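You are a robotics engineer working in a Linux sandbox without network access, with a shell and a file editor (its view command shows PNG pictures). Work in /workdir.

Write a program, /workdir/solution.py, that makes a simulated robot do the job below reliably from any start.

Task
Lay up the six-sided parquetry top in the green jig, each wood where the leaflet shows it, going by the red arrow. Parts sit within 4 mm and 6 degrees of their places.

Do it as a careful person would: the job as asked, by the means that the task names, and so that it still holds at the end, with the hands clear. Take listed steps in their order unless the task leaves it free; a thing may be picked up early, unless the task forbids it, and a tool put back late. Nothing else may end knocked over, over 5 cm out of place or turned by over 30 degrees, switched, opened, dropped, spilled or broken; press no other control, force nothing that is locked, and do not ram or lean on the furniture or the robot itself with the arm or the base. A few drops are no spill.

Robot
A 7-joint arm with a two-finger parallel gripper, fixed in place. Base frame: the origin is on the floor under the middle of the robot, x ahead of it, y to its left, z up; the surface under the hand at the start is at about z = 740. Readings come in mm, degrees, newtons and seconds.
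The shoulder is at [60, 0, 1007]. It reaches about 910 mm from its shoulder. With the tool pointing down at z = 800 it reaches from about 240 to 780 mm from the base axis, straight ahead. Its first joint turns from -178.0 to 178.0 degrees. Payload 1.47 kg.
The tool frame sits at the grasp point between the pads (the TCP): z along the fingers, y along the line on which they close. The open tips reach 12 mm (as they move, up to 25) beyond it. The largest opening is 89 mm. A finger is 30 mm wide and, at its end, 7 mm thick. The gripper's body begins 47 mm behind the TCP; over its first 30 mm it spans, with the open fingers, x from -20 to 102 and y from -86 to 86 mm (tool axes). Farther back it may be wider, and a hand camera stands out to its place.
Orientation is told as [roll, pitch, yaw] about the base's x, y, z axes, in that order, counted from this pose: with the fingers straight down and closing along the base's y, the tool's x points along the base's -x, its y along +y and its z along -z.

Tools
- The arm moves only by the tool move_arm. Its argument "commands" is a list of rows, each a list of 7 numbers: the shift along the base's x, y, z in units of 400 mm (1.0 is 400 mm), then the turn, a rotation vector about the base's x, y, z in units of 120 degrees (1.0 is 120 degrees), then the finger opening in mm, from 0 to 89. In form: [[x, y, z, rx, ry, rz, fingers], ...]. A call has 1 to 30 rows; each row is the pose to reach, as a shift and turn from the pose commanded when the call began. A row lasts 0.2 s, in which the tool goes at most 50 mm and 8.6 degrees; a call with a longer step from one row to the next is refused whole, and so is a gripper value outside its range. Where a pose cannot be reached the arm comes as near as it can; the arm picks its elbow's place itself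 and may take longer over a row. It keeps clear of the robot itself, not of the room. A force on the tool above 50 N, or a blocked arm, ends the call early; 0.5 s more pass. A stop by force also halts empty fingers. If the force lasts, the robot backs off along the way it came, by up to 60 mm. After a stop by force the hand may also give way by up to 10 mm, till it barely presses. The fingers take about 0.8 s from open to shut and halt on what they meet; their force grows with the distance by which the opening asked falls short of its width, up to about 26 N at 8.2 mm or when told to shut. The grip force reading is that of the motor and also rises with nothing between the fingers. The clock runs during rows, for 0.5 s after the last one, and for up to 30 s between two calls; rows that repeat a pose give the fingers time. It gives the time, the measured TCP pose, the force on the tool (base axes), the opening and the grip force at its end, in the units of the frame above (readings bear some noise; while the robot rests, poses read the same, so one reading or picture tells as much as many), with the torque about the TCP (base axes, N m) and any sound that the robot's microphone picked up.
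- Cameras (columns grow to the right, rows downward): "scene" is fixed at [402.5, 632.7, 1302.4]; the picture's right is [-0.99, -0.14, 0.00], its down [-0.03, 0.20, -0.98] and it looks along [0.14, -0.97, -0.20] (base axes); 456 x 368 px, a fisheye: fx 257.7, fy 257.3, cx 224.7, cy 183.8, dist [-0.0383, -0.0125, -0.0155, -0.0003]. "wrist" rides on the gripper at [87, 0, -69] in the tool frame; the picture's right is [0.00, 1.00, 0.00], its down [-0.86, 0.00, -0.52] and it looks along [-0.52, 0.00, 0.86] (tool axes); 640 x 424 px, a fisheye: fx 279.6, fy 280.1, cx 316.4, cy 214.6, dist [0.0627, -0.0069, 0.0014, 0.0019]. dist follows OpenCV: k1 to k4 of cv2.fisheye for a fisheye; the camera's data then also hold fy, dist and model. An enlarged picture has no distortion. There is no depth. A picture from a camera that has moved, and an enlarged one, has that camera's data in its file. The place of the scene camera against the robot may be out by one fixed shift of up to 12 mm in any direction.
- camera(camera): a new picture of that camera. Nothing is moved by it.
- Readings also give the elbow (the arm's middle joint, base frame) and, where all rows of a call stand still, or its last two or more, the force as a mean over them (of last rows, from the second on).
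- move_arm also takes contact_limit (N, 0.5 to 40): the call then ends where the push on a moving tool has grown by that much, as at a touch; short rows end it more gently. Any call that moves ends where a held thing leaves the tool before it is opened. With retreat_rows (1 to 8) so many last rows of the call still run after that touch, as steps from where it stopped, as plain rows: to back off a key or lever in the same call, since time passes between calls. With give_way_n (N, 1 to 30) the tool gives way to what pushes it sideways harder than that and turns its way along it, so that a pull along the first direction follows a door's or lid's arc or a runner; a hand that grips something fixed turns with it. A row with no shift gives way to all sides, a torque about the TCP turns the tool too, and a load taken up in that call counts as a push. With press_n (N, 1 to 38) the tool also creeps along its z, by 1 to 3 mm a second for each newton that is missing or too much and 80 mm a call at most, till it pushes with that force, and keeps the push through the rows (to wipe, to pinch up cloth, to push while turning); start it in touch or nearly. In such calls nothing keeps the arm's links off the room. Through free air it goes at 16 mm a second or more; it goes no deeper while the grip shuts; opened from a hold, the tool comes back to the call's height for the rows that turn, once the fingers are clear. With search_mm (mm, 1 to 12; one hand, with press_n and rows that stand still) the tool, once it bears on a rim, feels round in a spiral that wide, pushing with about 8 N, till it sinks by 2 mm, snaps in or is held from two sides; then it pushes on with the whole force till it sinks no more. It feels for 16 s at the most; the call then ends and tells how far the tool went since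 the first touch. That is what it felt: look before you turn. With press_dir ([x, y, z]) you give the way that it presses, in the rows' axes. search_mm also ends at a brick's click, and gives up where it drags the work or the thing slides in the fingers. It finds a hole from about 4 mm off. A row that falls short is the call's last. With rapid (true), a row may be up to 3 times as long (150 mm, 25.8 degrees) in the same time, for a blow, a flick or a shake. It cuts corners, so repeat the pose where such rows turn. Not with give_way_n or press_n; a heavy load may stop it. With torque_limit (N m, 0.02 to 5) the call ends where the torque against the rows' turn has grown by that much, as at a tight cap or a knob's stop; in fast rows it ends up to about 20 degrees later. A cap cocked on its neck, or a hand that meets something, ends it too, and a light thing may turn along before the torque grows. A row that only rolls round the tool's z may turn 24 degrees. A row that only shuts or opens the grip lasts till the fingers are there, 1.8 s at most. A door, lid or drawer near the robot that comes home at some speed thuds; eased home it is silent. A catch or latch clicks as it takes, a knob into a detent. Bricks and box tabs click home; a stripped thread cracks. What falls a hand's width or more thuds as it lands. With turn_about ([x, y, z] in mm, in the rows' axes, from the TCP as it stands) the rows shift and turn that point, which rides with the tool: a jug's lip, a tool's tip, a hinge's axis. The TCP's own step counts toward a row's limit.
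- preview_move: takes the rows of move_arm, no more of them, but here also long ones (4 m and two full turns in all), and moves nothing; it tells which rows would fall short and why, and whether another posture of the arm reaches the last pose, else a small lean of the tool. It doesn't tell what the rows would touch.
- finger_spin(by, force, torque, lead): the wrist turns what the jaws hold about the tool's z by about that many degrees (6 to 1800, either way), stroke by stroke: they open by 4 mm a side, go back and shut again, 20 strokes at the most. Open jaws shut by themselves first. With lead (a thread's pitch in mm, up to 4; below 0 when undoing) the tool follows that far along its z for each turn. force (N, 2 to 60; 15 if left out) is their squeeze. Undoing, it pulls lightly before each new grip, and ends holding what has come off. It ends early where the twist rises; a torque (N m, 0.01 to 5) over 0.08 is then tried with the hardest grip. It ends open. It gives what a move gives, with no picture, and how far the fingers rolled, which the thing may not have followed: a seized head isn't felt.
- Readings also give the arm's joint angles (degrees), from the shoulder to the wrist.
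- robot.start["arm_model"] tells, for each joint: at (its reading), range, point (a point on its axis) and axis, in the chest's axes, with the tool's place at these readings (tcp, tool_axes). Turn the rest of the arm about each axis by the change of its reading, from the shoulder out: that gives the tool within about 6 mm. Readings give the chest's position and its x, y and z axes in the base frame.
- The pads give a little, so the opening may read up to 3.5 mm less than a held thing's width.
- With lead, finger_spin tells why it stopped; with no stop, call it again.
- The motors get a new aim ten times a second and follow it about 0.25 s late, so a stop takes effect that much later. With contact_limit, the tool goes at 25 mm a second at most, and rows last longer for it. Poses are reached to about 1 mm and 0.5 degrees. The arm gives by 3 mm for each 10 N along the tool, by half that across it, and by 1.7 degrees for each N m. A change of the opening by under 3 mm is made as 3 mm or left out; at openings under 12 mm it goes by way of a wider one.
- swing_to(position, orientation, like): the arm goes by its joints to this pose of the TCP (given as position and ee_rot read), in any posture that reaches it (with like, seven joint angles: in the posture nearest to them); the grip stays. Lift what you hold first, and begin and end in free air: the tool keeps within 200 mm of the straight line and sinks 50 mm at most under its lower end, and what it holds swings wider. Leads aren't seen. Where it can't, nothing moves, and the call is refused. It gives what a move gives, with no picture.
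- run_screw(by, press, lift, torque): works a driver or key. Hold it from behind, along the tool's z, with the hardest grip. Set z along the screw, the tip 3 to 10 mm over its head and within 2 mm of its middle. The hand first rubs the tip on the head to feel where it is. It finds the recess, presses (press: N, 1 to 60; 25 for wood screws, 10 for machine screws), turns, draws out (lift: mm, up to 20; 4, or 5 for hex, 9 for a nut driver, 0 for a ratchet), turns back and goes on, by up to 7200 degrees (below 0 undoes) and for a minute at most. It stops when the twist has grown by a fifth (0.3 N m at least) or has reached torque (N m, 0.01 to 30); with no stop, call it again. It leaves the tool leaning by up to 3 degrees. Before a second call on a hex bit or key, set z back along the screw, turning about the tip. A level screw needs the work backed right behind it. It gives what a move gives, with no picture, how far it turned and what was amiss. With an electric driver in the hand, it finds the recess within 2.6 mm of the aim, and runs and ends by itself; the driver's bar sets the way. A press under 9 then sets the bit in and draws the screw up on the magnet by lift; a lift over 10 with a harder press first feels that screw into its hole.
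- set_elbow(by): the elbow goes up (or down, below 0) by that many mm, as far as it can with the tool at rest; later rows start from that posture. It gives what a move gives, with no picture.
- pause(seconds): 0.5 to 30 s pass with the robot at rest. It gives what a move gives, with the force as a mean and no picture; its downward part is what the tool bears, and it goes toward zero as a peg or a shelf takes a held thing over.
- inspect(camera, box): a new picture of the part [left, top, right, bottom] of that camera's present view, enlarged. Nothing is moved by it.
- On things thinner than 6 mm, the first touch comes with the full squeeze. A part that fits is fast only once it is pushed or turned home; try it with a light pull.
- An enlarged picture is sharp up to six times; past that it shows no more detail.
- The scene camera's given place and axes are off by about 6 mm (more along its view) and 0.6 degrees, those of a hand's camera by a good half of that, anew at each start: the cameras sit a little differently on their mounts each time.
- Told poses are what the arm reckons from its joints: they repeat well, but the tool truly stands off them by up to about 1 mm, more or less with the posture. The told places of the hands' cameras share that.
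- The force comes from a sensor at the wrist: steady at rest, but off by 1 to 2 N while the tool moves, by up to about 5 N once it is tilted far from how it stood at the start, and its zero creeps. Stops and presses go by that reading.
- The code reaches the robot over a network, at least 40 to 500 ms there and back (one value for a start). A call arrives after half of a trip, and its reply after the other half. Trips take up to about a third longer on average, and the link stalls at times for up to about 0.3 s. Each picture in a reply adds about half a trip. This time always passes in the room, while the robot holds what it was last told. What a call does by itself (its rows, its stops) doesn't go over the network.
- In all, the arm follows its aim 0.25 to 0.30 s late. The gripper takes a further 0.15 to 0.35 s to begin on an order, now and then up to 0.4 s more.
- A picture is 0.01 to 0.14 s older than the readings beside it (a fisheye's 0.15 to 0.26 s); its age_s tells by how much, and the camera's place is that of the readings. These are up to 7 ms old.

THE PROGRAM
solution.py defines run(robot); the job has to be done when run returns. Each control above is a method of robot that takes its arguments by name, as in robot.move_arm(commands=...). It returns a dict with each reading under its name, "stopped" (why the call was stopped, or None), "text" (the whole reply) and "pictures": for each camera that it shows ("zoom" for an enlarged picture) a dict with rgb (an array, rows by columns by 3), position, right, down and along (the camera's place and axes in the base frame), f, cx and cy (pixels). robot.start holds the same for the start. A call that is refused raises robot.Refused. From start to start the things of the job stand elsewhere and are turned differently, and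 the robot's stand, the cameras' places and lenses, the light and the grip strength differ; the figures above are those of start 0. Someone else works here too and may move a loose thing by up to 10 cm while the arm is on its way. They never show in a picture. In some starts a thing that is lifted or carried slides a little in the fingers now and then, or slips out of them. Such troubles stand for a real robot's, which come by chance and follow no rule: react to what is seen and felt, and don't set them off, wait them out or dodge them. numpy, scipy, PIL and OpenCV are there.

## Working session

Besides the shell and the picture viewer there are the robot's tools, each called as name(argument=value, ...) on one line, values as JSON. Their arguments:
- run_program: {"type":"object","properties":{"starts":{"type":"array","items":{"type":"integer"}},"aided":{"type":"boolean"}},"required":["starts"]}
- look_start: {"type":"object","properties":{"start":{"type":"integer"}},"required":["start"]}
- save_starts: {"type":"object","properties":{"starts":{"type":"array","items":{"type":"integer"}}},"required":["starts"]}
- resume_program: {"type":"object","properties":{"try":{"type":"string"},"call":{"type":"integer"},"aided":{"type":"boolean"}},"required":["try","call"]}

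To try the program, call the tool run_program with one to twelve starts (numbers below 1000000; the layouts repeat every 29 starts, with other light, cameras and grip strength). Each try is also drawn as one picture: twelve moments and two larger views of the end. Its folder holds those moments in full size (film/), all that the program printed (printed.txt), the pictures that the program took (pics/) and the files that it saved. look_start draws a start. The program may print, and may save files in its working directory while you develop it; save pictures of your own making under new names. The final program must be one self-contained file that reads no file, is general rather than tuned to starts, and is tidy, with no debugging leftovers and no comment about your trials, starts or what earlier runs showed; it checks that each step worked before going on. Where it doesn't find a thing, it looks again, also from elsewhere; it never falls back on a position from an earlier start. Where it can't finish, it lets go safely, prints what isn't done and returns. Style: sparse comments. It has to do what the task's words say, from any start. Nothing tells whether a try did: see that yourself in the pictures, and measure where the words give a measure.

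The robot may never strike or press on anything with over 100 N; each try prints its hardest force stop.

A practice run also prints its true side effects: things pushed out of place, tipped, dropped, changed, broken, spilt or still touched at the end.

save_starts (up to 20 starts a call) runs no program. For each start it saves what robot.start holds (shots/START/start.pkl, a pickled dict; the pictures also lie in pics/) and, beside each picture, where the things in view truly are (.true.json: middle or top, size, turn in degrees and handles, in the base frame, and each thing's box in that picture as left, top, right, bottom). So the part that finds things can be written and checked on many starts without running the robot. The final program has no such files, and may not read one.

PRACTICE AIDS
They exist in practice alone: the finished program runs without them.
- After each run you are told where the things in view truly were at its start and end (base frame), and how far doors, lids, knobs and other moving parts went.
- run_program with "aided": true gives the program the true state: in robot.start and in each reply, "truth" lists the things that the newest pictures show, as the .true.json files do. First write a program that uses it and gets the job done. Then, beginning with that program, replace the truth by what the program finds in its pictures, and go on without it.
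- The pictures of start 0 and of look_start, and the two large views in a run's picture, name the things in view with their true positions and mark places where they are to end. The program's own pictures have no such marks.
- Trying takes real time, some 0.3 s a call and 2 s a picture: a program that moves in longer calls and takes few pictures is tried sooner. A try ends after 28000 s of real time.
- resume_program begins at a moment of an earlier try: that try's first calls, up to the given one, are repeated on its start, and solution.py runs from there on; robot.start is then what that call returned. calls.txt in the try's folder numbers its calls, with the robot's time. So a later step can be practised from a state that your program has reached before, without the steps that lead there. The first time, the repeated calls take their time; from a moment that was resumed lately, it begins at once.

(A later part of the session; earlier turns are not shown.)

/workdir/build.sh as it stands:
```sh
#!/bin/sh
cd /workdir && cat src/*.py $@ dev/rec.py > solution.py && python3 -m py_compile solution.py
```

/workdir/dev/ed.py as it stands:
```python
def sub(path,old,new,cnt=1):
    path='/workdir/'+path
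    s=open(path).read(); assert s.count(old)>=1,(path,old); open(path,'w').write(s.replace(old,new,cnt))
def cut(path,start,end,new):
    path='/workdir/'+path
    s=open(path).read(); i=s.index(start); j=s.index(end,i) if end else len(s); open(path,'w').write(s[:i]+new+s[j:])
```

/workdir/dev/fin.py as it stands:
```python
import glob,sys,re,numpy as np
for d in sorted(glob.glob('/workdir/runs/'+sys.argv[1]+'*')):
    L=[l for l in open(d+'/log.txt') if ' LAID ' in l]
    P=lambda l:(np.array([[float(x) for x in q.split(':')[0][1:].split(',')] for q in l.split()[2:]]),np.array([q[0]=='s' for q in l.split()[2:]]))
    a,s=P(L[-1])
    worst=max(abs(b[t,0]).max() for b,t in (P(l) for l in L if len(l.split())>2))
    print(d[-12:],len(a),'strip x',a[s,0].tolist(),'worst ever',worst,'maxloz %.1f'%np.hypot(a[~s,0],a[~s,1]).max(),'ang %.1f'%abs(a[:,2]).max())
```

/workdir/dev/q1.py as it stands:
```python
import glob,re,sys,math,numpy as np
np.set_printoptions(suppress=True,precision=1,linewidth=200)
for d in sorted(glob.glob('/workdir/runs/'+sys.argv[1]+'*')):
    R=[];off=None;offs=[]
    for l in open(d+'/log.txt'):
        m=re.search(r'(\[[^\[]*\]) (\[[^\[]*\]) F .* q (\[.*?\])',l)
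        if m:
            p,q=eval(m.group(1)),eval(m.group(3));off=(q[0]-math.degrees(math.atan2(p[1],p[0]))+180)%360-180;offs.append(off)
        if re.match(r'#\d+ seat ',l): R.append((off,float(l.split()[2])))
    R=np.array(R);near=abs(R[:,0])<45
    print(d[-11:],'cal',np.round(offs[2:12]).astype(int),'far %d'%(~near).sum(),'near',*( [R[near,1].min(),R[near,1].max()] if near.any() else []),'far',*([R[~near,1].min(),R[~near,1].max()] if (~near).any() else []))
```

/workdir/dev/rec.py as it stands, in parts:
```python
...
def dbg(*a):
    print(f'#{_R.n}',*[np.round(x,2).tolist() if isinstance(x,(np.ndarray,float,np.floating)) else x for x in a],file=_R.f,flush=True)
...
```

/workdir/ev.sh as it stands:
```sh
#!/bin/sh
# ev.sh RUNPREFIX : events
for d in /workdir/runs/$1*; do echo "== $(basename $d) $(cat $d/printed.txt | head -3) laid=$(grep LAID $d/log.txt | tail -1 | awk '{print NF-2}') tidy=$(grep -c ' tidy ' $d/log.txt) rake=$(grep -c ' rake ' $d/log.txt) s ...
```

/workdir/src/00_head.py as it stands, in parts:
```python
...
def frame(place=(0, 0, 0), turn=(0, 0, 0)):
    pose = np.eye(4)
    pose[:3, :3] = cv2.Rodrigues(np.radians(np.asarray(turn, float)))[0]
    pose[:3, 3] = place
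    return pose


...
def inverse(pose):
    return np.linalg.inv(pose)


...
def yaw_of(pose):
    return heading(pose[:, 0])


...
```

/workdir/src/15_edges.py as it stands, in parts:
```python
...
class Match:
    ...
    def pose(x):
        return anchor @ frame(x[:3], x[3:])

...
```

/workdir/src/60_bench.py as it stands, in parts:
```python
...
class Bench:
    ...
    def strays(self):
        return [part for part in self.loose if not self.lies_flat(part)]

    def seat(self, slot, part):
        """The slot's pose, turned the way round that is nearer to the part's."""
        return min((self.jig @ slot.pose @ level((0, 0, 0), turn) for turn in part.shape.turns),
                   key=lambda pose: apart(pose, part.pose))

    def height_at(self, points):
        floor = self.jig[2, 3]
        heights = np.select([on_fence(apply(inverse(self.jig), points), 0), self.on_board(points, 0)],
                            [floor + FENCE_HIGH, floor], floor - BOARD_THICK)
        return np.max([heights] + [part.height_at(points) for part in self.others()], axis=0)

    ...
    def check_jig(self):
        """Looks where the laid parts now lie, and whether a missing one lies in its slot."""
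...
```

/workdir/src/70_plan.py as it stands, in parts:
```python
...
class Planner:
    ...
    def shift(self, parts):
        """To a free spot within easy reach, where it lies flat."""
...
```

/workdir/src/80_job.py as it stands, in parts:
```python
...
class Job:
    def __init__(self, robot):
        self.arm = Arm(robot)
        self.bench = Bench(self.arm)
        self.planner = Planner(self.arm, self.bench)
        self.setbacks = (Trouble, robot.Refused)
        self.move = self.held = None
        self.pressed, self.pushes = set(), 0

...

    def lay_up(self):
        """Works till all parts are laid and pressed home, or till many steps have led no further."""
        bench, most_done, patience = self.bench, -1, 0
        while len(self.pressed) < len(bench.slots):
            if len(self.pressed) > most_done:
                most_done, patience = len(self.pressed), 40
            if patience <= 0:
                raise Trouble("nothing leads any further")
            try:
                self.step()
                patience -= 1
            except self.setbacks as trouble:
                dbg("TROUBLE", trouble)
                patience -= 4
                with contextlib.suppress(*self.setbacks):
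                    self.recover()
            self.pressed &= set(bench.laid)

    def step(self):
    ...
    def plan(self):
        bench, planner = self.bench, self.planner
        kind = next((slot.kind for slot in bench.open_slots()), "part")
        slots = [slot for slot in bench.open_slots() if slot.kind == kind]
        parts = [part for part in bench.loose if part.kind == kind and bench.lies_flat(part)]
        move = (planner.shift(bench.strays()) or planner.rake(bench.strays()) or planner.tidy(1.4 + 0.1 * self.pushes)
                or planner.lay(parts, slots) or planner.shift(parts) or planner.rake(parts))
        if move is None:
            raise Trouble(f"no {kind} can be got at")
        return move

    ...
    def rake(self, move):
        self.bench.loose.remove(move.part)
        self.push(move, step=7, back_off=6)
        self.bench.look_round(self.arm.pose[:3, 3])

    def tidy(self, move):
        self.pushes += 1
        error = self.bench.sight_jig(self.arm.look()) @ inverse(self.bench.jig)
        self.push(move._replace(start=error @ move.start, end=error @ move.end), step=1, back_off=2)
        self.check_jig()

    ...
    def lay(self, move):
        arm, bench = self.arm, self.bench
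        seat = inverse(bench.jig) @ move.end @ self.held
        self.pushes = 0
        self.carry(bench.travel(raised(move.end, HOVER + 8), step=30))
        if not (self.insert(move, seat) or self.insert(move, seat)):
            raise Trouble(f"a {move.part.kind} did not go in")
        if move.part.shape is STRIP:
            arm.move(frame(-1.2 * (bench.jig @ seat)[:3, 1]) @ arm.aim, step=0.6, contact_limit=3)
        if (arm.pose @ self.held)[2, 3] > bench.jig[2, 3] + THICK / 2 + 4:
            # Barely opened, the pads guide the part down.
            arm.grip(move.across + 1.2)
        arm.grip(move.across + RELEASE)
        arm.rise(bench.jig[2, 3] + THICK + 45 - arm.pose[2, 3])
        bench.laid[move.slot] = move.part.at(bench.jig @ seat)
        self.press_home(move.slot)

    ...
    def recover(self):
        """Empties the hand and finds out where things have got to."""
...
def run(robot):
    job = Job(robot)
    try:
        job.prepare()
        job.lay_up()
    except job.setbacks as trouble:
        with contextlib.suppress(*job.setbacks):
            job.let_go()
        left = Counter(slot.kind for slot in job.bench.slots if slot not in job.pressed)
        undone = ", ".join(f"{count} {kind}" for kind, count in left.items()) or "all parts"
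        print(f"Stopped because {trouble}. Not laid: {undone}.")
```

```bash
cd /workdir && python3 - <<'EOF'
exec(open('dev/ed.py').read())
sub('src/60_bench.py','''    def height_at(self, points):
''','''    def askew(self):
        """The slots whose parts lie close to the allowed error or beyond it."""
        errors = {slot: inverse(self.seat(slot, part)) @ part.pose for slot, part in self.laid.items()}
        return [slot for slot, error in errors.items() if np.linalg.norm(error[:2, 3]) > 3.4 or abs(yaw_of(error)) > 5]

    def forget(self, part):
        self.loose = [other for other in self.loose if other is not part]
        self.laid = {slot: other for slot, other in self.laid.items() if other is not part}

    def height_at(self, points):
''')
cut('src/80_job.py','    def lay_up(self):','            if patience <= 0','''    def undone(self):
        bench = self.bench
        done = self.pressed.intersection(bench.laid).difference(bench.askew())
        return [slot for slot in bench.slots if slot not in done]

    def lay_up(self):
        """Works till all parts are laid true and pressed home, or till many steps have led no further."""
        fewest, patience = math.inf, 0
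        while self.undone():
            if len(self.undone()) < fewest:
                fewest, patience = len(self.undone()), 48
''')
sub('src/80_job.py','self.pressed &= set(bench.laid)','self.pressed &= set(self.bench.laid)')
sub('src/80_job.py','self.pressed, self.pushes = set(), 0','self.pressed, self.attempts, self.pushes = set(), Counter(), 0')
sub('src/80_job.py','''        move = (planner.shift(bench.strays()) or planner.rake(bench.strays()) or planner.tidy(1.4 + 0.1 * self.pushes)
                or planner.lay(parts, slots) or planner.shift(parts) or planner.rake(parts))
''','''        askew = [bench.laid[slot] for slot in bench.askew() if self.attempts[slot] < 2]
        move = (planner.shift(bench.strays()) or planner.rake(bench.strays())
                or planner.tidy(1.4 + 0.1 * self.pushes) or planner.shift(askew)
                or planner.lay(parts, slots) or planner.shift(parts) or planner.rake(parts))
''')
sub('src/80_job.py','self.bench.loose.remove(move.part)','self.bench.forget(move.part)',9)
sub('src/80_job.py','''        self.pushes = 0
        self.carry''','''        self.pushes = 0
        self.attempts[move.slot] += 1
        self.carry''')
sub('src/80_job.py','for slot in job.bench.slots if slot not in job.pressed)','for slot in job.undone())')
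EOF
sed -n 1,70p src/80_job.py
```

```text
# ---------------------------------------------------------------- the job

class Job:
    def __init__(self, robot):
        self.arm = Arm(robot)
        self.bench = Bench(self.arm)
        self.planner = Planner(self.arm, self.bench)
        self.setbacks = (Trouble, robot.Refused)
        self.move = self.held = None
        self.pressed, self.attempts, self.pushes = set(), Counter(), 0

    def prepare(self):
        bench = self.bench
        bench.find_jig()
        if not (bench.measure_jig() or bench.measure_jig()):
            raise Trouble("the jig could not be measured")
        bench.read_leaflet()
        for round_number in range(3):
            bench.survey(round_number)
            if not bench.missing():
                return

    def undone(self):
        bench = self.bench
        done = self.pressed.intersection(bench.laid).difference(bench.askew())
        return [slot for slot in bench.slots if slot not in done]

    def lay_up(self):
        """Works till all parts are laid true and pressed home, or till many steps have led no further."""
        fewest, patience = math.inf, 0
        while self.undone():
            if len(self.undone()) < fewest:
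                fewest, patience = len(self.undone()), 48
            if patience <= 0:
                raise Trouble("nothing leads any further")
            try:
                self.step()
                patience -= 1
            except self.setbacks as trouble:
                dbg("TROUBLE", trouble)
                patience -= 4
                with contextlib.suppress(*self.setbacks):
                    self.recover()
            self.pressed &= set(self.bench.laid)

    def step(self):
        self.move, self.arm.last_hold = None, self.arm.pose
        if self.arm.wound:
            dbg("WOUND")
            self.bench.unwind()
        unproven = [slot for slot in self.bench.laid if slot not in self.pressed]
        if unproven and not self.bench.strays():
            self.press_home(unproven[0])
            return
        move = self.move = self.choose()
        self.arm.last_hold = move.start
        dbg("MOVE", move.part.kind, ("lay" if move.slot else "shift") if move.across else "tidy" if move.slot else "rake", round(move.cost), six(move.part.pose), "r", round(self.arm.radius(move.part.pose)), "lean", slant(move.start), "open", move.opening)
        if move.across:
            self.pick_up(move)
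            (self.lay if move.slot else self.set_down)(move)
        else:
            (self.tidy if move.slot else self.rake)(move)

    def plan(self):
        bench, planner = self.bench, self.planner
        kind = next((slot.kind for slot in bench.open_slots()), "part")
        slots = [slot for slot in bench.open_slots() if slot.kind == kind]
        parts = [part for part in bench.loose if part.kind == kind and bench.lies_flat(part)]
        askew = [bench.laid[slot] for slot in bench.askew() if self.attempts[slot] < 2]
        move = (planner.shift(bench.strays()) or planner.rake(bench.strays())
```

```bash
cd /workdir && cat > dev/x5.py <<'EOF'

_prep5=Job.prepare
def _prepare5(self):
    _prep5(self)
    b=self.bench
    for s in b.slots[:6]: s.pose=s.pose@frame((4.2,0,0))
    while len(self.pressed)<6:
        try: self.step()
        except Trouble as e: dbg('TROUBLE x5',e);self.recover()
    for s in b.slots[:6]: s.pose=s.pose@frame((-4.2,0,0))
    b.check_jig()
Job.prepare=_prepare5
EOF
./build.sh dev/x5.py
```

```text
(no output)
```

run_program(starts=[100,89], aided=true)

```text
start 100: the program ran to its end; ended at 1156 s after 624 calls; force stops 0; side effects: none; picture: runs/017_start100/film.png
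truly, at the start (base frame, mm): mitred border strip middle [80.0, 458.0, 750.0], turned 38.0 degrees; mitred border strip middle [424.0, 574.0, 750.0], turned 151.0 degrees; mitred border strip middle [259.0, 659.0, 750.0], turned -43.0 degrees; mitred border strip middle [613.0, 414.0, 750.0], turned 147.0 degrees; mitred border strip middle [572.0, 111.0, 750.0], turned 105.0 degrees; mitred border strip middle [681.0, 324.0, 750.0], turned -147.0 degrees; maple lozenge middle [-116.0, 674.0, 750.0], turned -104.0 degrees; maple lozenge middle [66.0, 669.0, 750.0], turned -132.0 degrees; maple lozenge middle [486.0, 54.0, 750.0], turned 65.0 degrees; maple lozenge middle [206.0, 595.0, 750.0], turned 172.0 degrees; cherry lozenge middle [527.0, 342.0, 750.0], turned -38.0 degrees; cherry lozenge middle [308.0, 177.0, 750.0], turned -87.0 degrees; cherry lozenge middle [435.0, 138.0, 750.0], turned 85.0 degrees; cherry lozenge middle [168.0, 810.0, 750.0], turned 47.0 degrees; walnut lozenge middle [216.0, 272.0, 750.0], turned -96.0 degrees; walnut lozenge middle [405.0, 340.0, 750.0], turned 61.0 degrees
truly, at the end (base frame, mm): mitred border strip middle [364.0, 379.0, 759.0], turned 45.0 degrees; mitred border strip middle [277.0, 356.0, 759.0], turned -15.0 degrees; mitred border strip middle [236.0, 504.0, 759.0], turned -135.0 degrees; mitred border strip middle [214.0, 418.0, 759.0], turned -75.0 degrees; mitred border strip middle [324.0, 528.0, 759.0], turned 165.0 degrees; mitred border strip middle [387.0, 465.0, 759.0], turned 105.0 degrees; maple lozenge middle [252.0, 394.0, 759.0], turned -46.0 degrees; maple lozenge middle [348.0, 490.0, 759.0], turned -45.0 degrees; maple lozenge middle [328.0, 415.0, 759.0], turned 135.0 degrees; maple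 lozenge middle [273.0, 470.0, 759.0], turned 135.0 degrees; cherry lozenge middle [289.0, 404.0, 759.0], turned -105.0 degrees; cherry lozenge middle [366.0, 424.0, 759.0], turned -105.0 degrees; cherry lozenge middle [311.0, 480.0, 759.0], turned 75.0 degrees; cherry lozenge middle [235.0, 459.0, 759.0], turned 75.0 degrees; walnut lozenge middle [338.0, 453.0, 759.0], turned -166.0 degrees; walnut lozenge middle [263.0, 432.0, 759.0], turned 15.0 degrees

start 89: the program ran to its end; ended at 1241 s after 771 calls; force stops 0; side effects: none; picture: runs/017_start89/film.png
truly, at the start (base frame, mm): mitred border strip middle [657.0, 294.0, 750.0], turned -137.0 degrees; mitred border strip middle [514.0, 184.0, 750.0], turned -6.0 degrees; mitred border strip middle [424.0, 417.0, 750.0], turned 91.0 degrees; mitred border strip middle [510.0, -255.0, 750.0], turned -102.0 degrees; mitred border strip middle [590.0, -498.0, 750.0], turned -7.0 degrees; mitred border strip middle [675.0, -393.0, 750.0], turned -177.0 degrees; maple lozenge middle [553.0, 116.0, 750.0], turned -178.0 degrees; maple lozenge middle [305.0, 140.0, 750.0], turned 114.0 degrees; maple lozenge middle [392.0, -248.0, 750.0], turned -179.0 degrees; maple lozenge middle [399.0, 162.0, 750.0], turned -119.0 degrees; cherry lozenge middle [603.0, -141.0, 750.0], turned 58.0 degrees; cherry lozenge middle [255.0, -98.0, 750.0], turned -120.0 degrees; cherry lozenge middle [286.0, -247.0, 750.0], turned -58.0 degrees; cherry lozenge middle [523.0, 398.0, 750.0], turned -141.0 degrees; walnut lozenge middle [212.0, 303.0, 750.0], turned -102.0 degrees; walnut lozenge middle [473.0, -371.0, 750.0], turned 179.0 degrees
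truly, at the end (base frame, mm): mitred border strip middle [501.0, -3.0, 759.0], turned 120.0 degrees; mitred border strip middle [425.0, -139.0, 759.0], turned 0.0 degrees; mitred border strip middle [348.0, -95.0, 759.0], turned -60.0 degrees; mitred border strip middle [503.0, -94.0, 759.0], turned 60.0 degrees; mitred border strip middle [348.0, -5.0, 759.0], turned -120.0 degrees; mitred border strip middle [424.0, 40.0, 759.0], turned -180.0 degrees; maple lozenge middle [358.0, -49.0, 759.0], turned -90.0 degrees; maple lozenge middle [426.0, -89.0, 759.0], turned 90.0 degrees; maple lozenge middle [493.0, -50.0, 759.0], turned -90.0 degrees; maple lozenge middle [426.0, -11.0, 759.0], turned -89.0 degrees; cherry lozenge middle [460.0, -31.0, 759.0], turned -150.0 degrees; cherry lozenge middle [391.0, 9.0, 759.0], turned 30.0 degrees; cherry lozenge middle [459.0, -109.0, 759.0], turned 30.0 degrees; cherry lozenge middle [392.0, -69.0, 759.0], turned -150.0 degrees; walnut lozenge middle [459.0, -69.0, 759.0], turned 150.0 degrees; walnut lozenge middle [459.0, 9.0, 759.0], turned 150.0 degrees
```

```bash
cd /workdir; ./ev.sh 017 130 12; python3 dev/fin.py 017; python3 dev/q1.py 017; grep -c WOUND runs/017*/log.txt; grep -E "LAID|MOVE" runs/017_start89/log.txt | sed -E 's/:[0-9.]+:[0-9.]+//g' | cut -c1-110 | sed -n '12,50p'
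```

```text
== 017_start100  laid=18 tidy=8 rake=0 shift=5 #624 END real 620.74 cpu 70.47
== 017_start89  laid=18 tidy=10 rake=0 shift=8 #771 END real 736.45 cpu 104.92
#25 UNWIND
#44 TROUBLE x5 a part slipped out of the fingers
    45 move 3 stopped in row 1: the held thing left the tool; the commanded pose is now the measured one
#52 STRAY strip 0.75 [523.02, 166.47, 751.6] yaw -167.4 tilt 88.9 true ([523.0, 167.0, 751.0], 13.0, 90)
#203 TROUBLE x5 a part slipped out of the fingers
#210 STRAY strip 0.78 [601.37, -300.64, 749.98] yaw 173.45 tilt 1.98 true ([601.0, -301.0, 750.0], 173.0, 0)
#426 TROUBLE the grip missed
#433 STRAY maple 0.9 [349.74, 206.84, 751.18] yaw -58.53 tilt 2.5 true ([349.0, 207.0, 750.0], 122.0, 0)
    679 move 15 stopped in row 7: the held thing left the tool; the commanded pose is now the measured one
#679 TROUBLE a part slipped out of the fingers
#686 STRAY walnut 0.83 [284.68, 194.76, 750.53] yaw -133.6 tilt 1.71 true ([283.0, 195.0, 750.0], -133.0, 0)
017_start100 18 strip x [0.3, 1.4, 0.8, 0.1, 0.2, 0.4] worst ever 4.6 maxloz 1.4 ang 0.8
/017_start89 18 strip x [1.6, 0.7, 0.4, 0.5, 0.4, 0.3] worst ever 4.3 maxloz 1.3 ang 1.1
17_start100 cal [-15 -17 -17 -20 -14  -6   3 -24 -31 -46] far 0 near -0.2 0.4 far
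017_start89 cal [-29 -28 -13 -27 -38 -44 -42  17  22  18] far 3 near -0.3 0.0 far -0.2 0.0
runs/017_start100/log.txt:1
runs/017_start89/log.txt:2
#151 MOVE strip shift 29 [590.13, -498.22, 750.4, -0.0, -0.0, -6.69] r 728 lean 10.0 open 35.5
#165 MOVE strip lay 23 [599.85, -300.19, 750.4, 0.0, -0.0, 13.22] r 618 lean 0.0 open 35.5
#183 LAID s-0.0,0.0,0.1 s-0.4,-0.1,0.2 s0.2,-0.4,-0.0 s-0.1,-0.2,-0.0 s-0.6,-0.0,0.3
#185 MOVE strip shift 28 [675.21, -393.34, 750.4, 0.0, 0.0, -176.74] r 730 lean 10.0 open 35.5
#199 MOVE strip lay 16 [600.41, -320.13, 750.4, 0.0, -0.0, -177.01] r 628 lean 0.0 open 35.5
#214 LAID s-0.1,-0.2,0.1 s-0.5,0.1,-0.1 s0.3,-0.2,-0.0 s0.1,-0.1,-0.2 s-0.2,-0.1,-0.0
#216 MOVE strip lay 16 [600.89, -300.41, 750.4, -0.0, -0.0, 173.46] r 619 lean 0.0 open 35.5
#234 LAID s-0.2,-0.4,0.1 s-0.3,-0.6,0.0 s-0.1,-0.3,0.0 s0.1,-0.3,-0.2 s-0.2,-0.2,-0.2 s-0.4,-0.1,0.2
#236 LAID s4.0,-0.4,0.1 s4.0,-0.5,0.0 s4.0,-0.2,0.0 s4.3,-0.2,-0.2 s4.1,-0.1,-0.2 s3.6,0.0,0.6
#237 MOVE strip shift 17 [346.39, -8.73, 759.4, 0.0, -0.0, -120.05] r 287 lean 0.0 open 35.5
#251 LAID s4.0,-0.4,0.3 s4.2,-0.5,0.0 s4.1,-0.1,-0.2 s4.0,0.0,-0.2 s3.9,0.0,0.3
#252 MOVE strip tidy 18 [421.55, 39.57, 759.4, 0.0, -0.0, 179.95] r 364 lean 0.0 open 0
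#260 LAID s2.8,-0.5,0.3 s2.1,-0.3,0.2 s4.3,-0.2,-0.2 s4.0,-0.1,-0.0 s3.7,-0.1,0.1
#261 MOVE strip tidy 18 [423.7, 39.42, 759.4, -0.0, 0.0, -179.84] r 366 lean 0.0 open 0
#269 LAID s2.8,-0.5,0.3 s2.1,-0.3,0.0 s4.1,-0.3,-0.0 s4.0,-0.1,-0.0 s3.9,-0.2,0.1
#270 MOVE strip tidy 18 [423.7, 39.42, 759.4, 0.0, -0.0, 179.95] r 366 lean 0.0 open 0
#278 LAID s3.1,-0.3,-0.1 s3.5,0.1,0.0 s4.2,-0.4,-0.0 s4.1,-0.1,-0.2 s3.9,-0.2,-0.1
#279 MOVE strip tidy 18 [422.3, 39.02, 759.4, 0.0, -0.0, 179.95] r 365 lean 0.0 open 0
#287 LAID s2.8,-0.5,0.1 s1.9,-0.5,0.1 s4.2,-0.4,-0.2 s4.1,-0.1,-0.2 s3.7,-0.3,0.1
#288 MOVE strip shift 18 [350.32, -98.24, 759.4, -0.0, -0.0, -60.26] r 307 lean 0.0 open 35.5
#302 LAID s2.8,-0.5,-0.1 s2.0,-0.3,0.1 s3.8,-0.0,-0.4 s3.4,-0.3,0.3
#303 MOVE strip shift 20 [429.45, -139.04, 759.4, -0.0, 0.0, -0.4] r 395 lean 0.0 open 35.5
#317 LAID s2.8,-0.5,0.1 s2.0,-0.5,-0.1 s3.4,0.0,0.1
#318 MOVE strip shift 21 [504.46, -91.59, 759.4, 0.0, 0.0, 60.02] r 454 lean 0.0 open 35.5
#332 LAID s2.7,-0.2,0.3 s2.3,-0.5,-0.1
#334 MOVE strip lay 13 [499.42, 219.93, 750.4, 0.0, 0.0, -120.36] r 492 lean 0.0 open 35.5
#357 LAID s1.9,-0.2,0.0 s1.0,-0.6,0.0 s0.2,0.1,0.4
#359 MOVE strip lay 14 [420.53, 420.74, 750.4, -0.0, 0.0, 79.87] r 554 lean 0.0 open 35.5
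#377 LAID s1.8,-0.4,0.0 s0.9,-0.6,0.0 s0.0,0.2,0.3 s0.0,-0.2,0.1
#379 MOVE strip lay 15 [560.47, -300.34, 750.4, -0.0, 0.0, -80.16] r 584 lean 0.0 open 35.5
#397 LAID s1.8,-0.4,0.0 s0.9,-0.6,0.0 s0.0,0.2,0.3 s-0.0,0.0,0.1 s0.4,-0.1,-0.2
#399 MOVE strip lay 16 [600.31, 300.76, 750.4, 0.0, -0.0, -20.52] r 619 lean 0.0 open 35.5
#417 LAID s1.4,-0.3,0.2 s0.7,-0.1,0.0 s0.2,0.5,0.5 s0.3,-0.2,0.1 s0.3,-0.6,-0.3 s0.2,-0.4,-0.1
#422 MOVE maple lay 7 [304.7, 140.49, 750.4, -0.0, -0.0, 114.09] r 282 lean 0.0 open 52.4
#437 LAID s1.4,-0.4,0.0 s0.6,-0.2,0.0 s0.2,0.6,0.3 s0.3,-0.2,0.0 s0.3,-0.7,-0.1 s0.2,-0.3,-0.4
#439 MOVE maple lay 9 [349.79, 207.4, 750.4, -0.0, -0.0, 121.46] r 357 lean 0.0 open 52.4
#456 LAID s1.4,-0.3,0.0 s0.7,-0.2,-0.1 s0.3,0.6,0.3 s0.4,-0.1,0.0 s0.4,-0.5,-0.1 s0.1,-0.3,-0.0 m0.6,-1.0,-0.2
#458 MOVE maple lay 10 [399.78, 162.26, 750.4, -0.0, -0.0, 61.18] r 377 lean 0.0 open 52.4
#475 LAID s1.4,-0.2,0.2 s0.7,-0.0,0.1 s0.2,0.5,0.3 s0.5,-0.1,-0.2 s0.3,-0.5,-0.1 s0.3,-0.3,-0.2 m0.5,-0.9,0.0 
```

```bash
cd /workdir && cat build.sh && wc -l src/*.py && grep -n "dbg(\|keep(\|six(\|near_truth\|truth" src/*.py
```

```text
#!/bin/sh
cd /workdir && cat src/*.py $@ dev/rec.py > solution.py && python3 -m py_compile solution.py
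  121 src/00_head.py
   86 src/10_view.py
  105 src/15_edges.py
   80 src/20_jig.py
  251 src/30_parts.py
   93 src/35_strays.py
   72 src/40_leaflet.py
  168 src/50_arm.py
  317 src/60_bench.py
  214 src/70_plan.py
  286 src/80_job.py
 1793 total
src/30_parts.py:238:    keep("tone", P=pose, t=(0, red, light))
src/60_bench.py:135:            dbg("UNWIND")
src/60_bench.py:168:        dbg("calibrated", arm.mount[:3, 3], self.jig[:3, 3], yaw_of(self.jig), agreement); keep("cal", M=arm.mount, J=self.jig)
src/60_bench.py:182:            dbg("leaflet", (inverse(self.jig) @ leaflet)[:3, 3], yaw_of(inverse(self.jig) @ leaflet), fit, plan and "".join(q.kind[0] + str(round(yaw_of(q.pose) / 30) % 6) for q in plan)); keep("leaf", L=leaflet)
src/60_bench.py:227:        dbg("survey", {k: sum(p.kind == k for p in self.loose) for k in ("strip",) + WOODS}, [round(arm.radius(p.pose)) for p in self.loose if p.kind == "walnut"])
src/60_bench.py:264:            keep("sview")
src/60_bench.py:267:            keep("stray", kind=kind, colour=self.colours[kind], middle=middle, loose=[(p.kind, p.pose) for p in self.loose], laid=[(p.kind, p.pose) for p in self.laid.values()], slots=[(s.kind, s.pose, s in self.laid) for s in self.slots])
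src/60_bench.py:269:            dbg("STRAY", kind, part.merit, part.pose[:3, 3], "yaw", yaw_of(part.pose), "tilt", slant(part.pose), "true", near_truth(part))
src/60_bench.py:292:        dbg("sight", len(match.points), match.agreement(jig, 0.5))
src/60_bench.py:300:        keep("top", laid=[(self.slots.index(s), p.kind, p.pose) for s, p in self.laid.items()], pose=view.pose)
src/60_bench.py:315:        dbg("LAID", *[f"{p.kind[0]}{d[0]:.1f},{d[1]:.1f},{d[5]:.1f}:{p.merit:.1f}:{likeness(face_colour(view, p), self.colours[p.kind]):.1f}" for s, p in self.laid.items() for d in [six(inverse(self.seat(s, p)) @ p.pose)]])
src/80_job.py:40:                dbg("TROUBLE", trouble)
src/80_job.py:49:            dbg("WOUND")
src/80_job.py:57:        dbg("MOVE", move.part.kind, ("lay" if move.slot else "shift") if move.across else "tidy" if move.slot else "rake", round(move.cost), six(move.part.pose), "r", round(self.arm.radius(move.part.pose)), "lean", slant(move.start), "open", move.opening)
src/80_job.py:93:                    dbg("GONE", dict(bench.missing()))
src/80_job.py:112:        dbg("pushed", (arm.pose - move.end)[:3, 3] @ move.end[:3, 1] * np.sign((move.start - move.end)[:3, 3] @ move.end[:3, 1]), distance(move.start, move.end))
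src/80_job.py:173:        keep("held", P=expected.pose, kind=part.kind)
src/80_job.py:175:        dbg("held", six(inverse(arm.pose) @ part.pose @ inverse(expected.pose) @ arm.pose), part.merit)
src/80_job.py:210:        dbg("err", (arm.pose @ self.held - end @ self.held)[:2, 3], turn_between(end, arm.pose), "jig", (jig - bench.jig)[:2, 3], "low", height)
src/80_job.py:213:        dbg("in", (arm.pose @ self.held - end @ self.held)[:3, 3], turn_between(end, arm.pose), arm.force, arm.torque)
src/80_job.py:224:        dbg("seat", arm.pose[2, 3] - flush[2, 3])
src/80_job.py:227:            dbg("seat2", arm.pose[2, 3] - flush[2, 3])
```

```bash
cd /workdir && cat src/00_head.py src/10_view.py src/15_edges.py src/20_jig.py
```

```text
"""Lays up the six-sided parquetry top in the green jig, following the leaflet.

Lengths are in mm, angles in degrees, and poses are 4 x 4 matrices in the base frame.
"""
import contextlib
import itertools
import math
from collections import Counter, namedtuple

import cv2
import numpy as np
from scipy.optimize import linear_sum_assignment, minimize
from scipy.spatial import ConvexHull
from scipy.spatial.transform import Rotation

TABLE_Z = 740.0
THICK = 20.0
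BEVEL_IN, BEVEL_HIGH = 0.8, 1.5
PITCH = 45.0

# The jig's frame: origin in the middle of the board's top, x the way the arrow points.
BOARD_THICK = 9.0
BOARD_X = (-150.0, 142.0)
BOARD_Y = 124.0
FENCE_IN, FENCE_OUT, FENCE_HALF, FENCE_HIGH, FENCE_BEVEL = 100.2, 118.3, 48.1, 8.0, 2.0
ARROW_X = -138.0

WOODS = ("maple", "cherry", "walnut")


class Trouble(Exception):
    """A step did not work out."""


# ---------------------------------------------------------------- geometry

def unit(angle):
    return np.array([math.cos(math.radians(angle)), math.sin(math.radians(angle)), 0.0])


def circle(radius, count=12):
    return np.array([radius * unit(360 * k / count) for k in range(count)])


def heading(vector):
    return math.degrees(math.atan2(vector[1], vector[0]))


def wrap(angle, period=360.0):
    return (angle + period / 2) % period - period / 2


def frame(place=(0, 0, 0), turn=(0, 0, 0)):
    pose = np.eye(4)
    pose[:3, :3] = cv2.Rodrigues(np.radians(np.asarray(turn, float)))[0]
    pose[:3, 3] = place
    return pose


def level(place, yaw):
    return frame(place, (0, 0, yaw))


def inverse(pose):
    return np.linalg.inv(pose)


def apply(pose, points):
    return np.asarray(points, float) @ pose[:3, :3].T + pose[:3, 3]


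def raised(pose, by):
    return frame((0, 0, by)) @ pose


def yaw_of(pose):
    return heading(pose[:, 0])


def turn_between(first, second):
    return Rotation.from_matrix(second[:3, :3] @ first[:3, :3].T).as_rotvec(degrees=True)


def distance(first, second):
    return float(np.linalg.norm(first[:2, 3] - second[:2, 3]))


def apart(first, second):
    """How much two poses differ, with a degree counted as 2 mm."""
    return math.hypot(np.linalg.norm(first[:3, 3] - second[:3, 3]), 2 * np.linalg.norm(turn_between(first, second)))


def between(first, second, share):
    pose = frame(turn=share * turn_between(first, second)) @ first
    pose[:3, 3] = first[:3, 3] + share * (second[:3, 3] - first[:3, 3])
    return pose


def slant(pose):
    """The angle between a pose's z axis and the vertical."""
    return math.degrees(math.acos(min(1.0, abs(pose[2, 2]))))


def grid(xs, ys, z=0.0):
    x, y = np.meshgrid(xs, ys)
    return np.dstack([x, y, np.full(x.shape, z)])


def spread(start, end, spacing, margin=0.0):
    start, end = np.asarray(start, float), np.asarray(end, float)
    length = np.linalg.norm(end - start)
    count = max(1, round((length - 2 * margin) / spacing))
    along = margin + (np.arange(count) + 0.5) * (length - 2 * margin) / count
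    return start + along[:, None] * (end - start) / length


def tip_reach(width):
    """How far the finger tips stand beyond the TCP at this opening."""
    return float(np.interp(width, [0, 22, 38, 50, 60, 75, 89], [24.2, 25.2, 24.4, 22.9, 21.0, 17.1, 12.3]))


# ---------------------------------------------------------------- pictures

def camera_pose(picture):
    pose = frame(picture["position"])
    axes = np.column_stack([picture["right"], picture["down"], picture["along"]])
    pose[:3, :3] = Rotation.from_matrix(axes).as_matrix()
    return pose


class View:
    """A wrist picture, with the camera's pose corrected by the error of its mount."""

    def __init__(self, picture, tool, width, on_tool, mount):
        self.rgb = np.asarray(picture["rgb"], np.float32)
        self.focal = np.array([picture["f"], picture.get("fy", picture["f"])])
        self.centre = np.array([picture["cx"], picture["cy"]])
        self.fisheye = picture["dist"] if picture.get("model") == "fisheye" else None
        # The told axes are finer than the tool's; the place is tied to the TCP, as the fingers are.
        self.told = camera_pose(picture)
        self.told[:3, 3] = tool[:3, 3] - self.told[:3, :3] @ inverse(on_tool)[:3, 3]
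        self.pose = self.told @ mount
        self.tool, self.width = tool, width

    @property
    def eye(self):
        return self.pose[:3, 3]

    def project(self, points):
        local = (points - self.eye) @ self.pose[:3, :3]
        flat = local[..., :2] / np.maximum(local[..., 2:], 1e-3)
        if self.fisheye is not None:
            radius = np.linalg.norm(flat, axis=-1, keepdims=True) + 1e-9
            angle = np.arctan(radius)
            flat = flat * angle * np.polyval([*self.fisheye[::-1], 1.0], angle ** 2) / radius
        return flat * self.focal + self.centre

    def frames(self, points):
        pixels = self.project(points)
        size = np.array(self.rgb.shape[1::-1])
        inside = ((pixels > 3) & (pixels < size - 4)).all(-1)
        if self.fisheye is not None:
            inside &= np.linalg.norm(pixels - self.centre, axis=-1) < 0.5 * size[0]
        return inside

    def shows(self, points):
        """Which points lie in the picture and are not behind the hand."""
        seen = self.frames(points)
        to_tool = inverse(self.tool)
        eye, local = apply(to_tool, self.eye), apply(to_tool, points)
        for x in (18.0, 0.0, -18.0):
            share = (eye[0] - x) / np.maximum(eye[0] - local[..., 0], 1e-3)
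            out = np.abs(eye[1] + share * (local[..., 1] - eye[1])) - self.width / 2
            back = tip_reach(self.width) - eye[2] - share * (local[..., 2] - eye[2])
            finger = (back > -2.5) & (out > -1.5) & (out < 11 + 0.25 * back)
            links = (back > 34) & (out > -1.5 - 1.2 * (back - 34)) & (out < 50 + 0.3 * back)
            seen &= ~((share < 1) & (finger | links | (back > 56)))
        return seen

    def colours(self, points):
        return sample(self.rgb, self.project(points))


def sample(image, pixels):
    flat = np.clip(pixels, -9, 9999).reshape(-1, 2).astype(np.float32)
    padded = np.resize(flat, (len(flat) // 512 + 1, 512, 2))
    values = cv2.remap(image, padded, None, cv2.INTER_LINEAR, borderMode=cv2.BORDER_REPLICATE)
    return values.reshape(-1, *image.shape[2:])[:len(flat)].reshape(pixels.shape[:-1] + image.shape[2:])


def warmth(rgb):
    return np.log((rgb[..., 0] + 12) / (rgb[..., 2] + 12))


def redness(rgb):
    return np.log((rgb[..., 0] + 12) / (rgb[..., 1] + 12))


def lightness(rgb):
    return np.log(rgb.mean(-1) + 12)


def likeness(rgb, colour):
    return np.exp(-sum(((measure(rgb) - measure(colour)) / leeway) ** 2
                       for measure, leeway in ((warmth, 0.35), (redness, 0.16), (lightness, 1.2))))


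class Solid:
    """A convex body, as its faces and as points along its edges."""

    def __init__(self, corners):
        self.corners = np.array(corners, float)
        self.faces = np.unique(ConvexHull(self.corners).equations.round(5) + 0.0, axis=0)
        on_face = abs(self.above(self.corners)) < 0.01
        points, ways, sides, lengths = [], [], [], []
        for pair in itertools.combinations(range(len(self.faces)), 2):
            ends = self.corners[on_face[:, pair].all(1)]
            length = np.linalg.norm(ends[1] - ends[0]) if len(ends) == 2 else 0
            if length > 12:
                along = spread(ends[0], ends[1], 2.5, margin=2.0)
                points += list(along)
                ways += [(ends[1] - ends[0]) / length] * len(along)
                sides += [pair] * len(along)
                lengths += [length] * len(along)
        self.points, self.ways, self.sides, self.lengths = map(np.array, (points, ways, sides, lengths))

    def above(self, points):
        return points @ self.faces[:, :3].T + self.faces[:, 3]

    def edges(self, eye, facing):
        """Edge points at which so many faces are turned to the eye: 1 on the outline, 2 on creases."""
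        chosen = (self.above(eye) > 0)[self.sides].sum(1) == facing
        points, ways = self.points[chosen], self.ways[chosen]
        outward = np.einsum("ij,ij->i", np.cross(points - eye, ways), points - self.corners.mean(0))
        return points, ways * np.sign(outward)[:, None]

    def hides(self, eye, points, grow=1.0):
        start, end = self.above(eye) - grow, self.above(points) - grow
        change = np.where(abs(end - start) < 1e-9, 1e-9, end - start)
        enter = np.where(change < 0, -start / change, 0.0).max(-1)
        leave = np.where(change > 0, -start / change, 1.0).min(-1)
        return enter < np.minimum(leave, 1.0)


class Match:
    """Where a picture shows the given edge points of a body, sought within reach (mm).

    A point's twin lies on a parallel edge that may be found in its stead.
    """

    def __init__(self, view, pose, points, ways, reach, warm_inside=False, twins=None):
        self.view, self.points, self.twins = view, points, twins
        world = apply(pose, points)
        pixels = view.project(world)
        along = view.project(apply(pose, points + 0.1 * ways)) - pixels
        along /= np.linalg.norm(along, axis=1, keepdims=True) + 1e-12
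        self.normals = along[:, ::-1] * (-1, 1)
        self.scale = view.focal[0] / np.linalg.norm(world - view.eye, axis=1)
        limit = np.maximum(reach * self.scale, 2.0)
        steps = np.arange(-math.ceil(limit.max(initial=0)) - 2, math.ceil(limit.max(initial=0)) + 2.1, 0.5)
        spots = pixels[:, None] + steps[:, None] * self.normals[:, None]
        profile = sum(sample(view.rgb, spots + side * along[:, None]) for side in (-1.5, 0, 1.5)) / 3
        inner, outer, steps = profile[:, :-4], profile[:, 4:], steps[2:-2]
        contrast = np.linalg.norm(inner - outer, axis=2)
        relative = contrast / (30 + profile.mean((1, 2)))[:, None]
        warm = np.reshape(warm_inside, (-1, 1)) * (warmth(inner) - warmth(outer))
        merit = (relative + 3 * warm) * np.exp(-0.7 * (steps / limit[:, None]) ** 2)
        peak = (contrast >= np.roll(contrast, 1, 1)) & (contrast > np.roll(contrast, -1, 1))
        merit = np.where(peak & (abs(steps) <= limit[:, None]), merit, 0.0)
        each, best = np.arange(len(points)), merit.argmax(1).clip(1, len(steps) - 2)
        before, at, after = (contrast[each, best + k] for k in (-1, 0, 1))
        offset = steps[best] + (0.25 * (after - before) / np.maximum(2 * at - before - after, 1e-6)).clip(-0.5, 0.5)
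        self.found = pixels + offset[:, None] * self.normals
        self.weight = np.clip((merit[each, best] - 0.03) / 0.12, 0, 1)

    def errors(self, pose):
        """The distances (mm) between the edges found and those of the body at this pose."""
        def offsets(points):
            return ((self.found - self.view.project(apply(pose, points))) * self.normals).sum(1) / self.scale

        own = offsets(self.points)
        other = own if self.twins is None else offsets(self.twins)
        return np.where(abs(other) < abs(own), other, own)

    def agreement(self, pose, within):
        return float(np.sum((self.weight > 0.15) & (abs(self.errors(pose)) < within)) / max(len(self.points), 1))


def improve(errors_at, weights, x, slack, reach):
    """One robust least-squares step on x, which is drawn toward zero the more, the smaller its slack."""
    errors, stiffness = errors_at(x), 1 / np.asarray(slack, float) ** 2
    slope = np.column_stack([errors_at(x + 0.01 * way) - errors for way in np.eye(len(x))]) / 0.01
    step = np.zeros(len(x))
    for width in (2 * reach, reach, reach / 2, reach / 3):
        weight = weights / (1 + ((errors + slope @ step) / width) ** 2) ** 2
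        step = np.linalg.solve(slope.T @ (weight[:, None] * slope) + np.diag(stiffness),
                               -slope.T @ (weight * errors) - stiffness * x)
    return x + step


def adjust(matcher, anchor, slack, reaches, start=(0, 0, 0, 0, 0, 0)):
    """The pose near anchor that fits the edges which matcher(pose, reach) finds."""
    def pose(x):
        return anchor @ frame(x[:3], x[3:])

    x = np.array(start, float)
    for reach in reaches:
        match = matcher(pose(x), reach)
        x = improve(lambda trial: match.errors(pose(trial)), match.weight, x, slack, reach)
    return pose(x), match


# ---------------------------------------------------------------- the jig

FENCE_ANGLES = range(30, 360, 60)


def on_fence(points, grow):
    return np.any([(abs(points @ unit(angle) - (FENCE_IN + FENCE_OUT) / 2) < (FENCE_OUT - FENCE_IN) / 2 + grow)
                   & (abs(points @ unit(angle + 90)) < FENCE_HALF + grow) for angle in FENCE_ANGLES], axis=0)


def spot_jig(view, table_z):
    """The rough pose of the empty jig, by its ring of fences and its red arrow, or None."""
    span = np.arange(-640, 640, 4.0)
    points = grid(view.eye[0] + span, view.eye[1] + span, table_z + BOARD_THICK + FENCE_HIGH)
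    rgb, seen = view.colours(points), view.shows(points)
    pale = lightness(rgb) + 2 * warmth(rgb) - 2 * abs(redness(rgb))
    ridges = cv2.morphologyEx(pale, cv2.MORPH_TOPHAT, cv2.getStructuringElement(cv2.MORPH_ELLIPSE, (11, 11)))
    ridges = np.clip(ridges / 0.5, 0, 1) * seen
    best = (0.0, None, None)
    for yaw in range(0, 60, 3):
        window = apply(level((0, 0, 0), -yaw), grid(*[np.arange(-144, 145, 4.0)] * 2))
        fences, around = on_fence(window, 0), on_fence(window, 14) & ~on_fence(window, 4)
        match = cv2.filter2D(ridges, -1, fences / fences.sum() - around / around.sum())
        _, score, _, (column, row) = cv2.minMaxLoc(match)
        if score > best[0]:
            best = (score, points[row, column] - (0, 0, FENCE_HIGH), yaw)
    score, place, yaw = best
    if score < 0.4:
        return None
    patch = grid(ARROW_X + np.arange(-12, 13, 2), np.arange(-12, 13, 2))
    poses = [level(place, yaw + 60 * k) for k in range(6)]
    red = []
    for pose in poses:
        rgb = view.colours(apply(pose, patch))
        red.append(np.mean((redness(rgb) > 0.5) & (warmth(rgb) < 1.3 * redness(rgb))))
    return poses[int(np.argmax(red))] if max(red) > 0.1 else None


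FENCES = [Solid(apply(level((0, 0, 0), angle),
                      [(x, y, z) for y in (-FENCE_HALF, FENCE_HALF)
                       for x, z in ((FENCE_IN, 0), (FENCE_IN, FENCE_HIGH - FENCE_BEVEL),
                                    (FENCE_IN + FENCE_BEVEL, FENCE_HIGH), (FENCE_OUT, FENCE_HIGH), (FENCE_OUT, 0))]))
          for angle in FENCE_ANGLES]
BOARD = Solid(list(itertools.product(BOARD_X, (-BOARD_Y, BOARD_Y), (-30, -1))))


def in_sight(view, points, parts=()):
    seen = view.shows(points)
    for part in parts:
        seen &= ~part.hides(view.eye, points)
    return seen


def match_fences(view, jig, reach, parts=()):
    eye = apply(inverse(jig), view.eye)
    points, ways = (np.vstack(column) for column in zip(*(fence.edges(eye, 1) for fence in FENCES)))
    seen = in_sight(view, apply(jig, points), parts)
    return Match(view, jig, points[seen], ways[seen], reach, warm_inside=True)


def calibrate(views, jig):
    """The camera mount's error and the jig's pose that best explain the views, and how well they do."""
    def arrange(x):
        for view in views:
            view.pose = view.told @ frame(x[:3], x[3:6])
        return jig @ level(x[6:9], x[9])

    def errors(x):
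        pose = arrange(x)
        return np.concatenate([match.errors(pose) for match in matches])

    x, slack = np.zeros(10), [1, 1, 1, 0.1, 0.1, 0.1, 50, 50, 0.002, 50]
    for count in range(1, len(views) + 1):
        for reach in (14, 14, 8, 4) + (3, 2) * (count == len(views)):
            matches = [match_fences(view, arrange(x), reach) for view in views[:count]]
            x = improve(errors, np.concatenate([match.weight for match in matches]), x, slack, 1.5 * reach)
    pose = arrange(x)
    return frame(x[:3], x[3:6]), pose, min(match.agreement(pose, 1.5) for match in matches)
```

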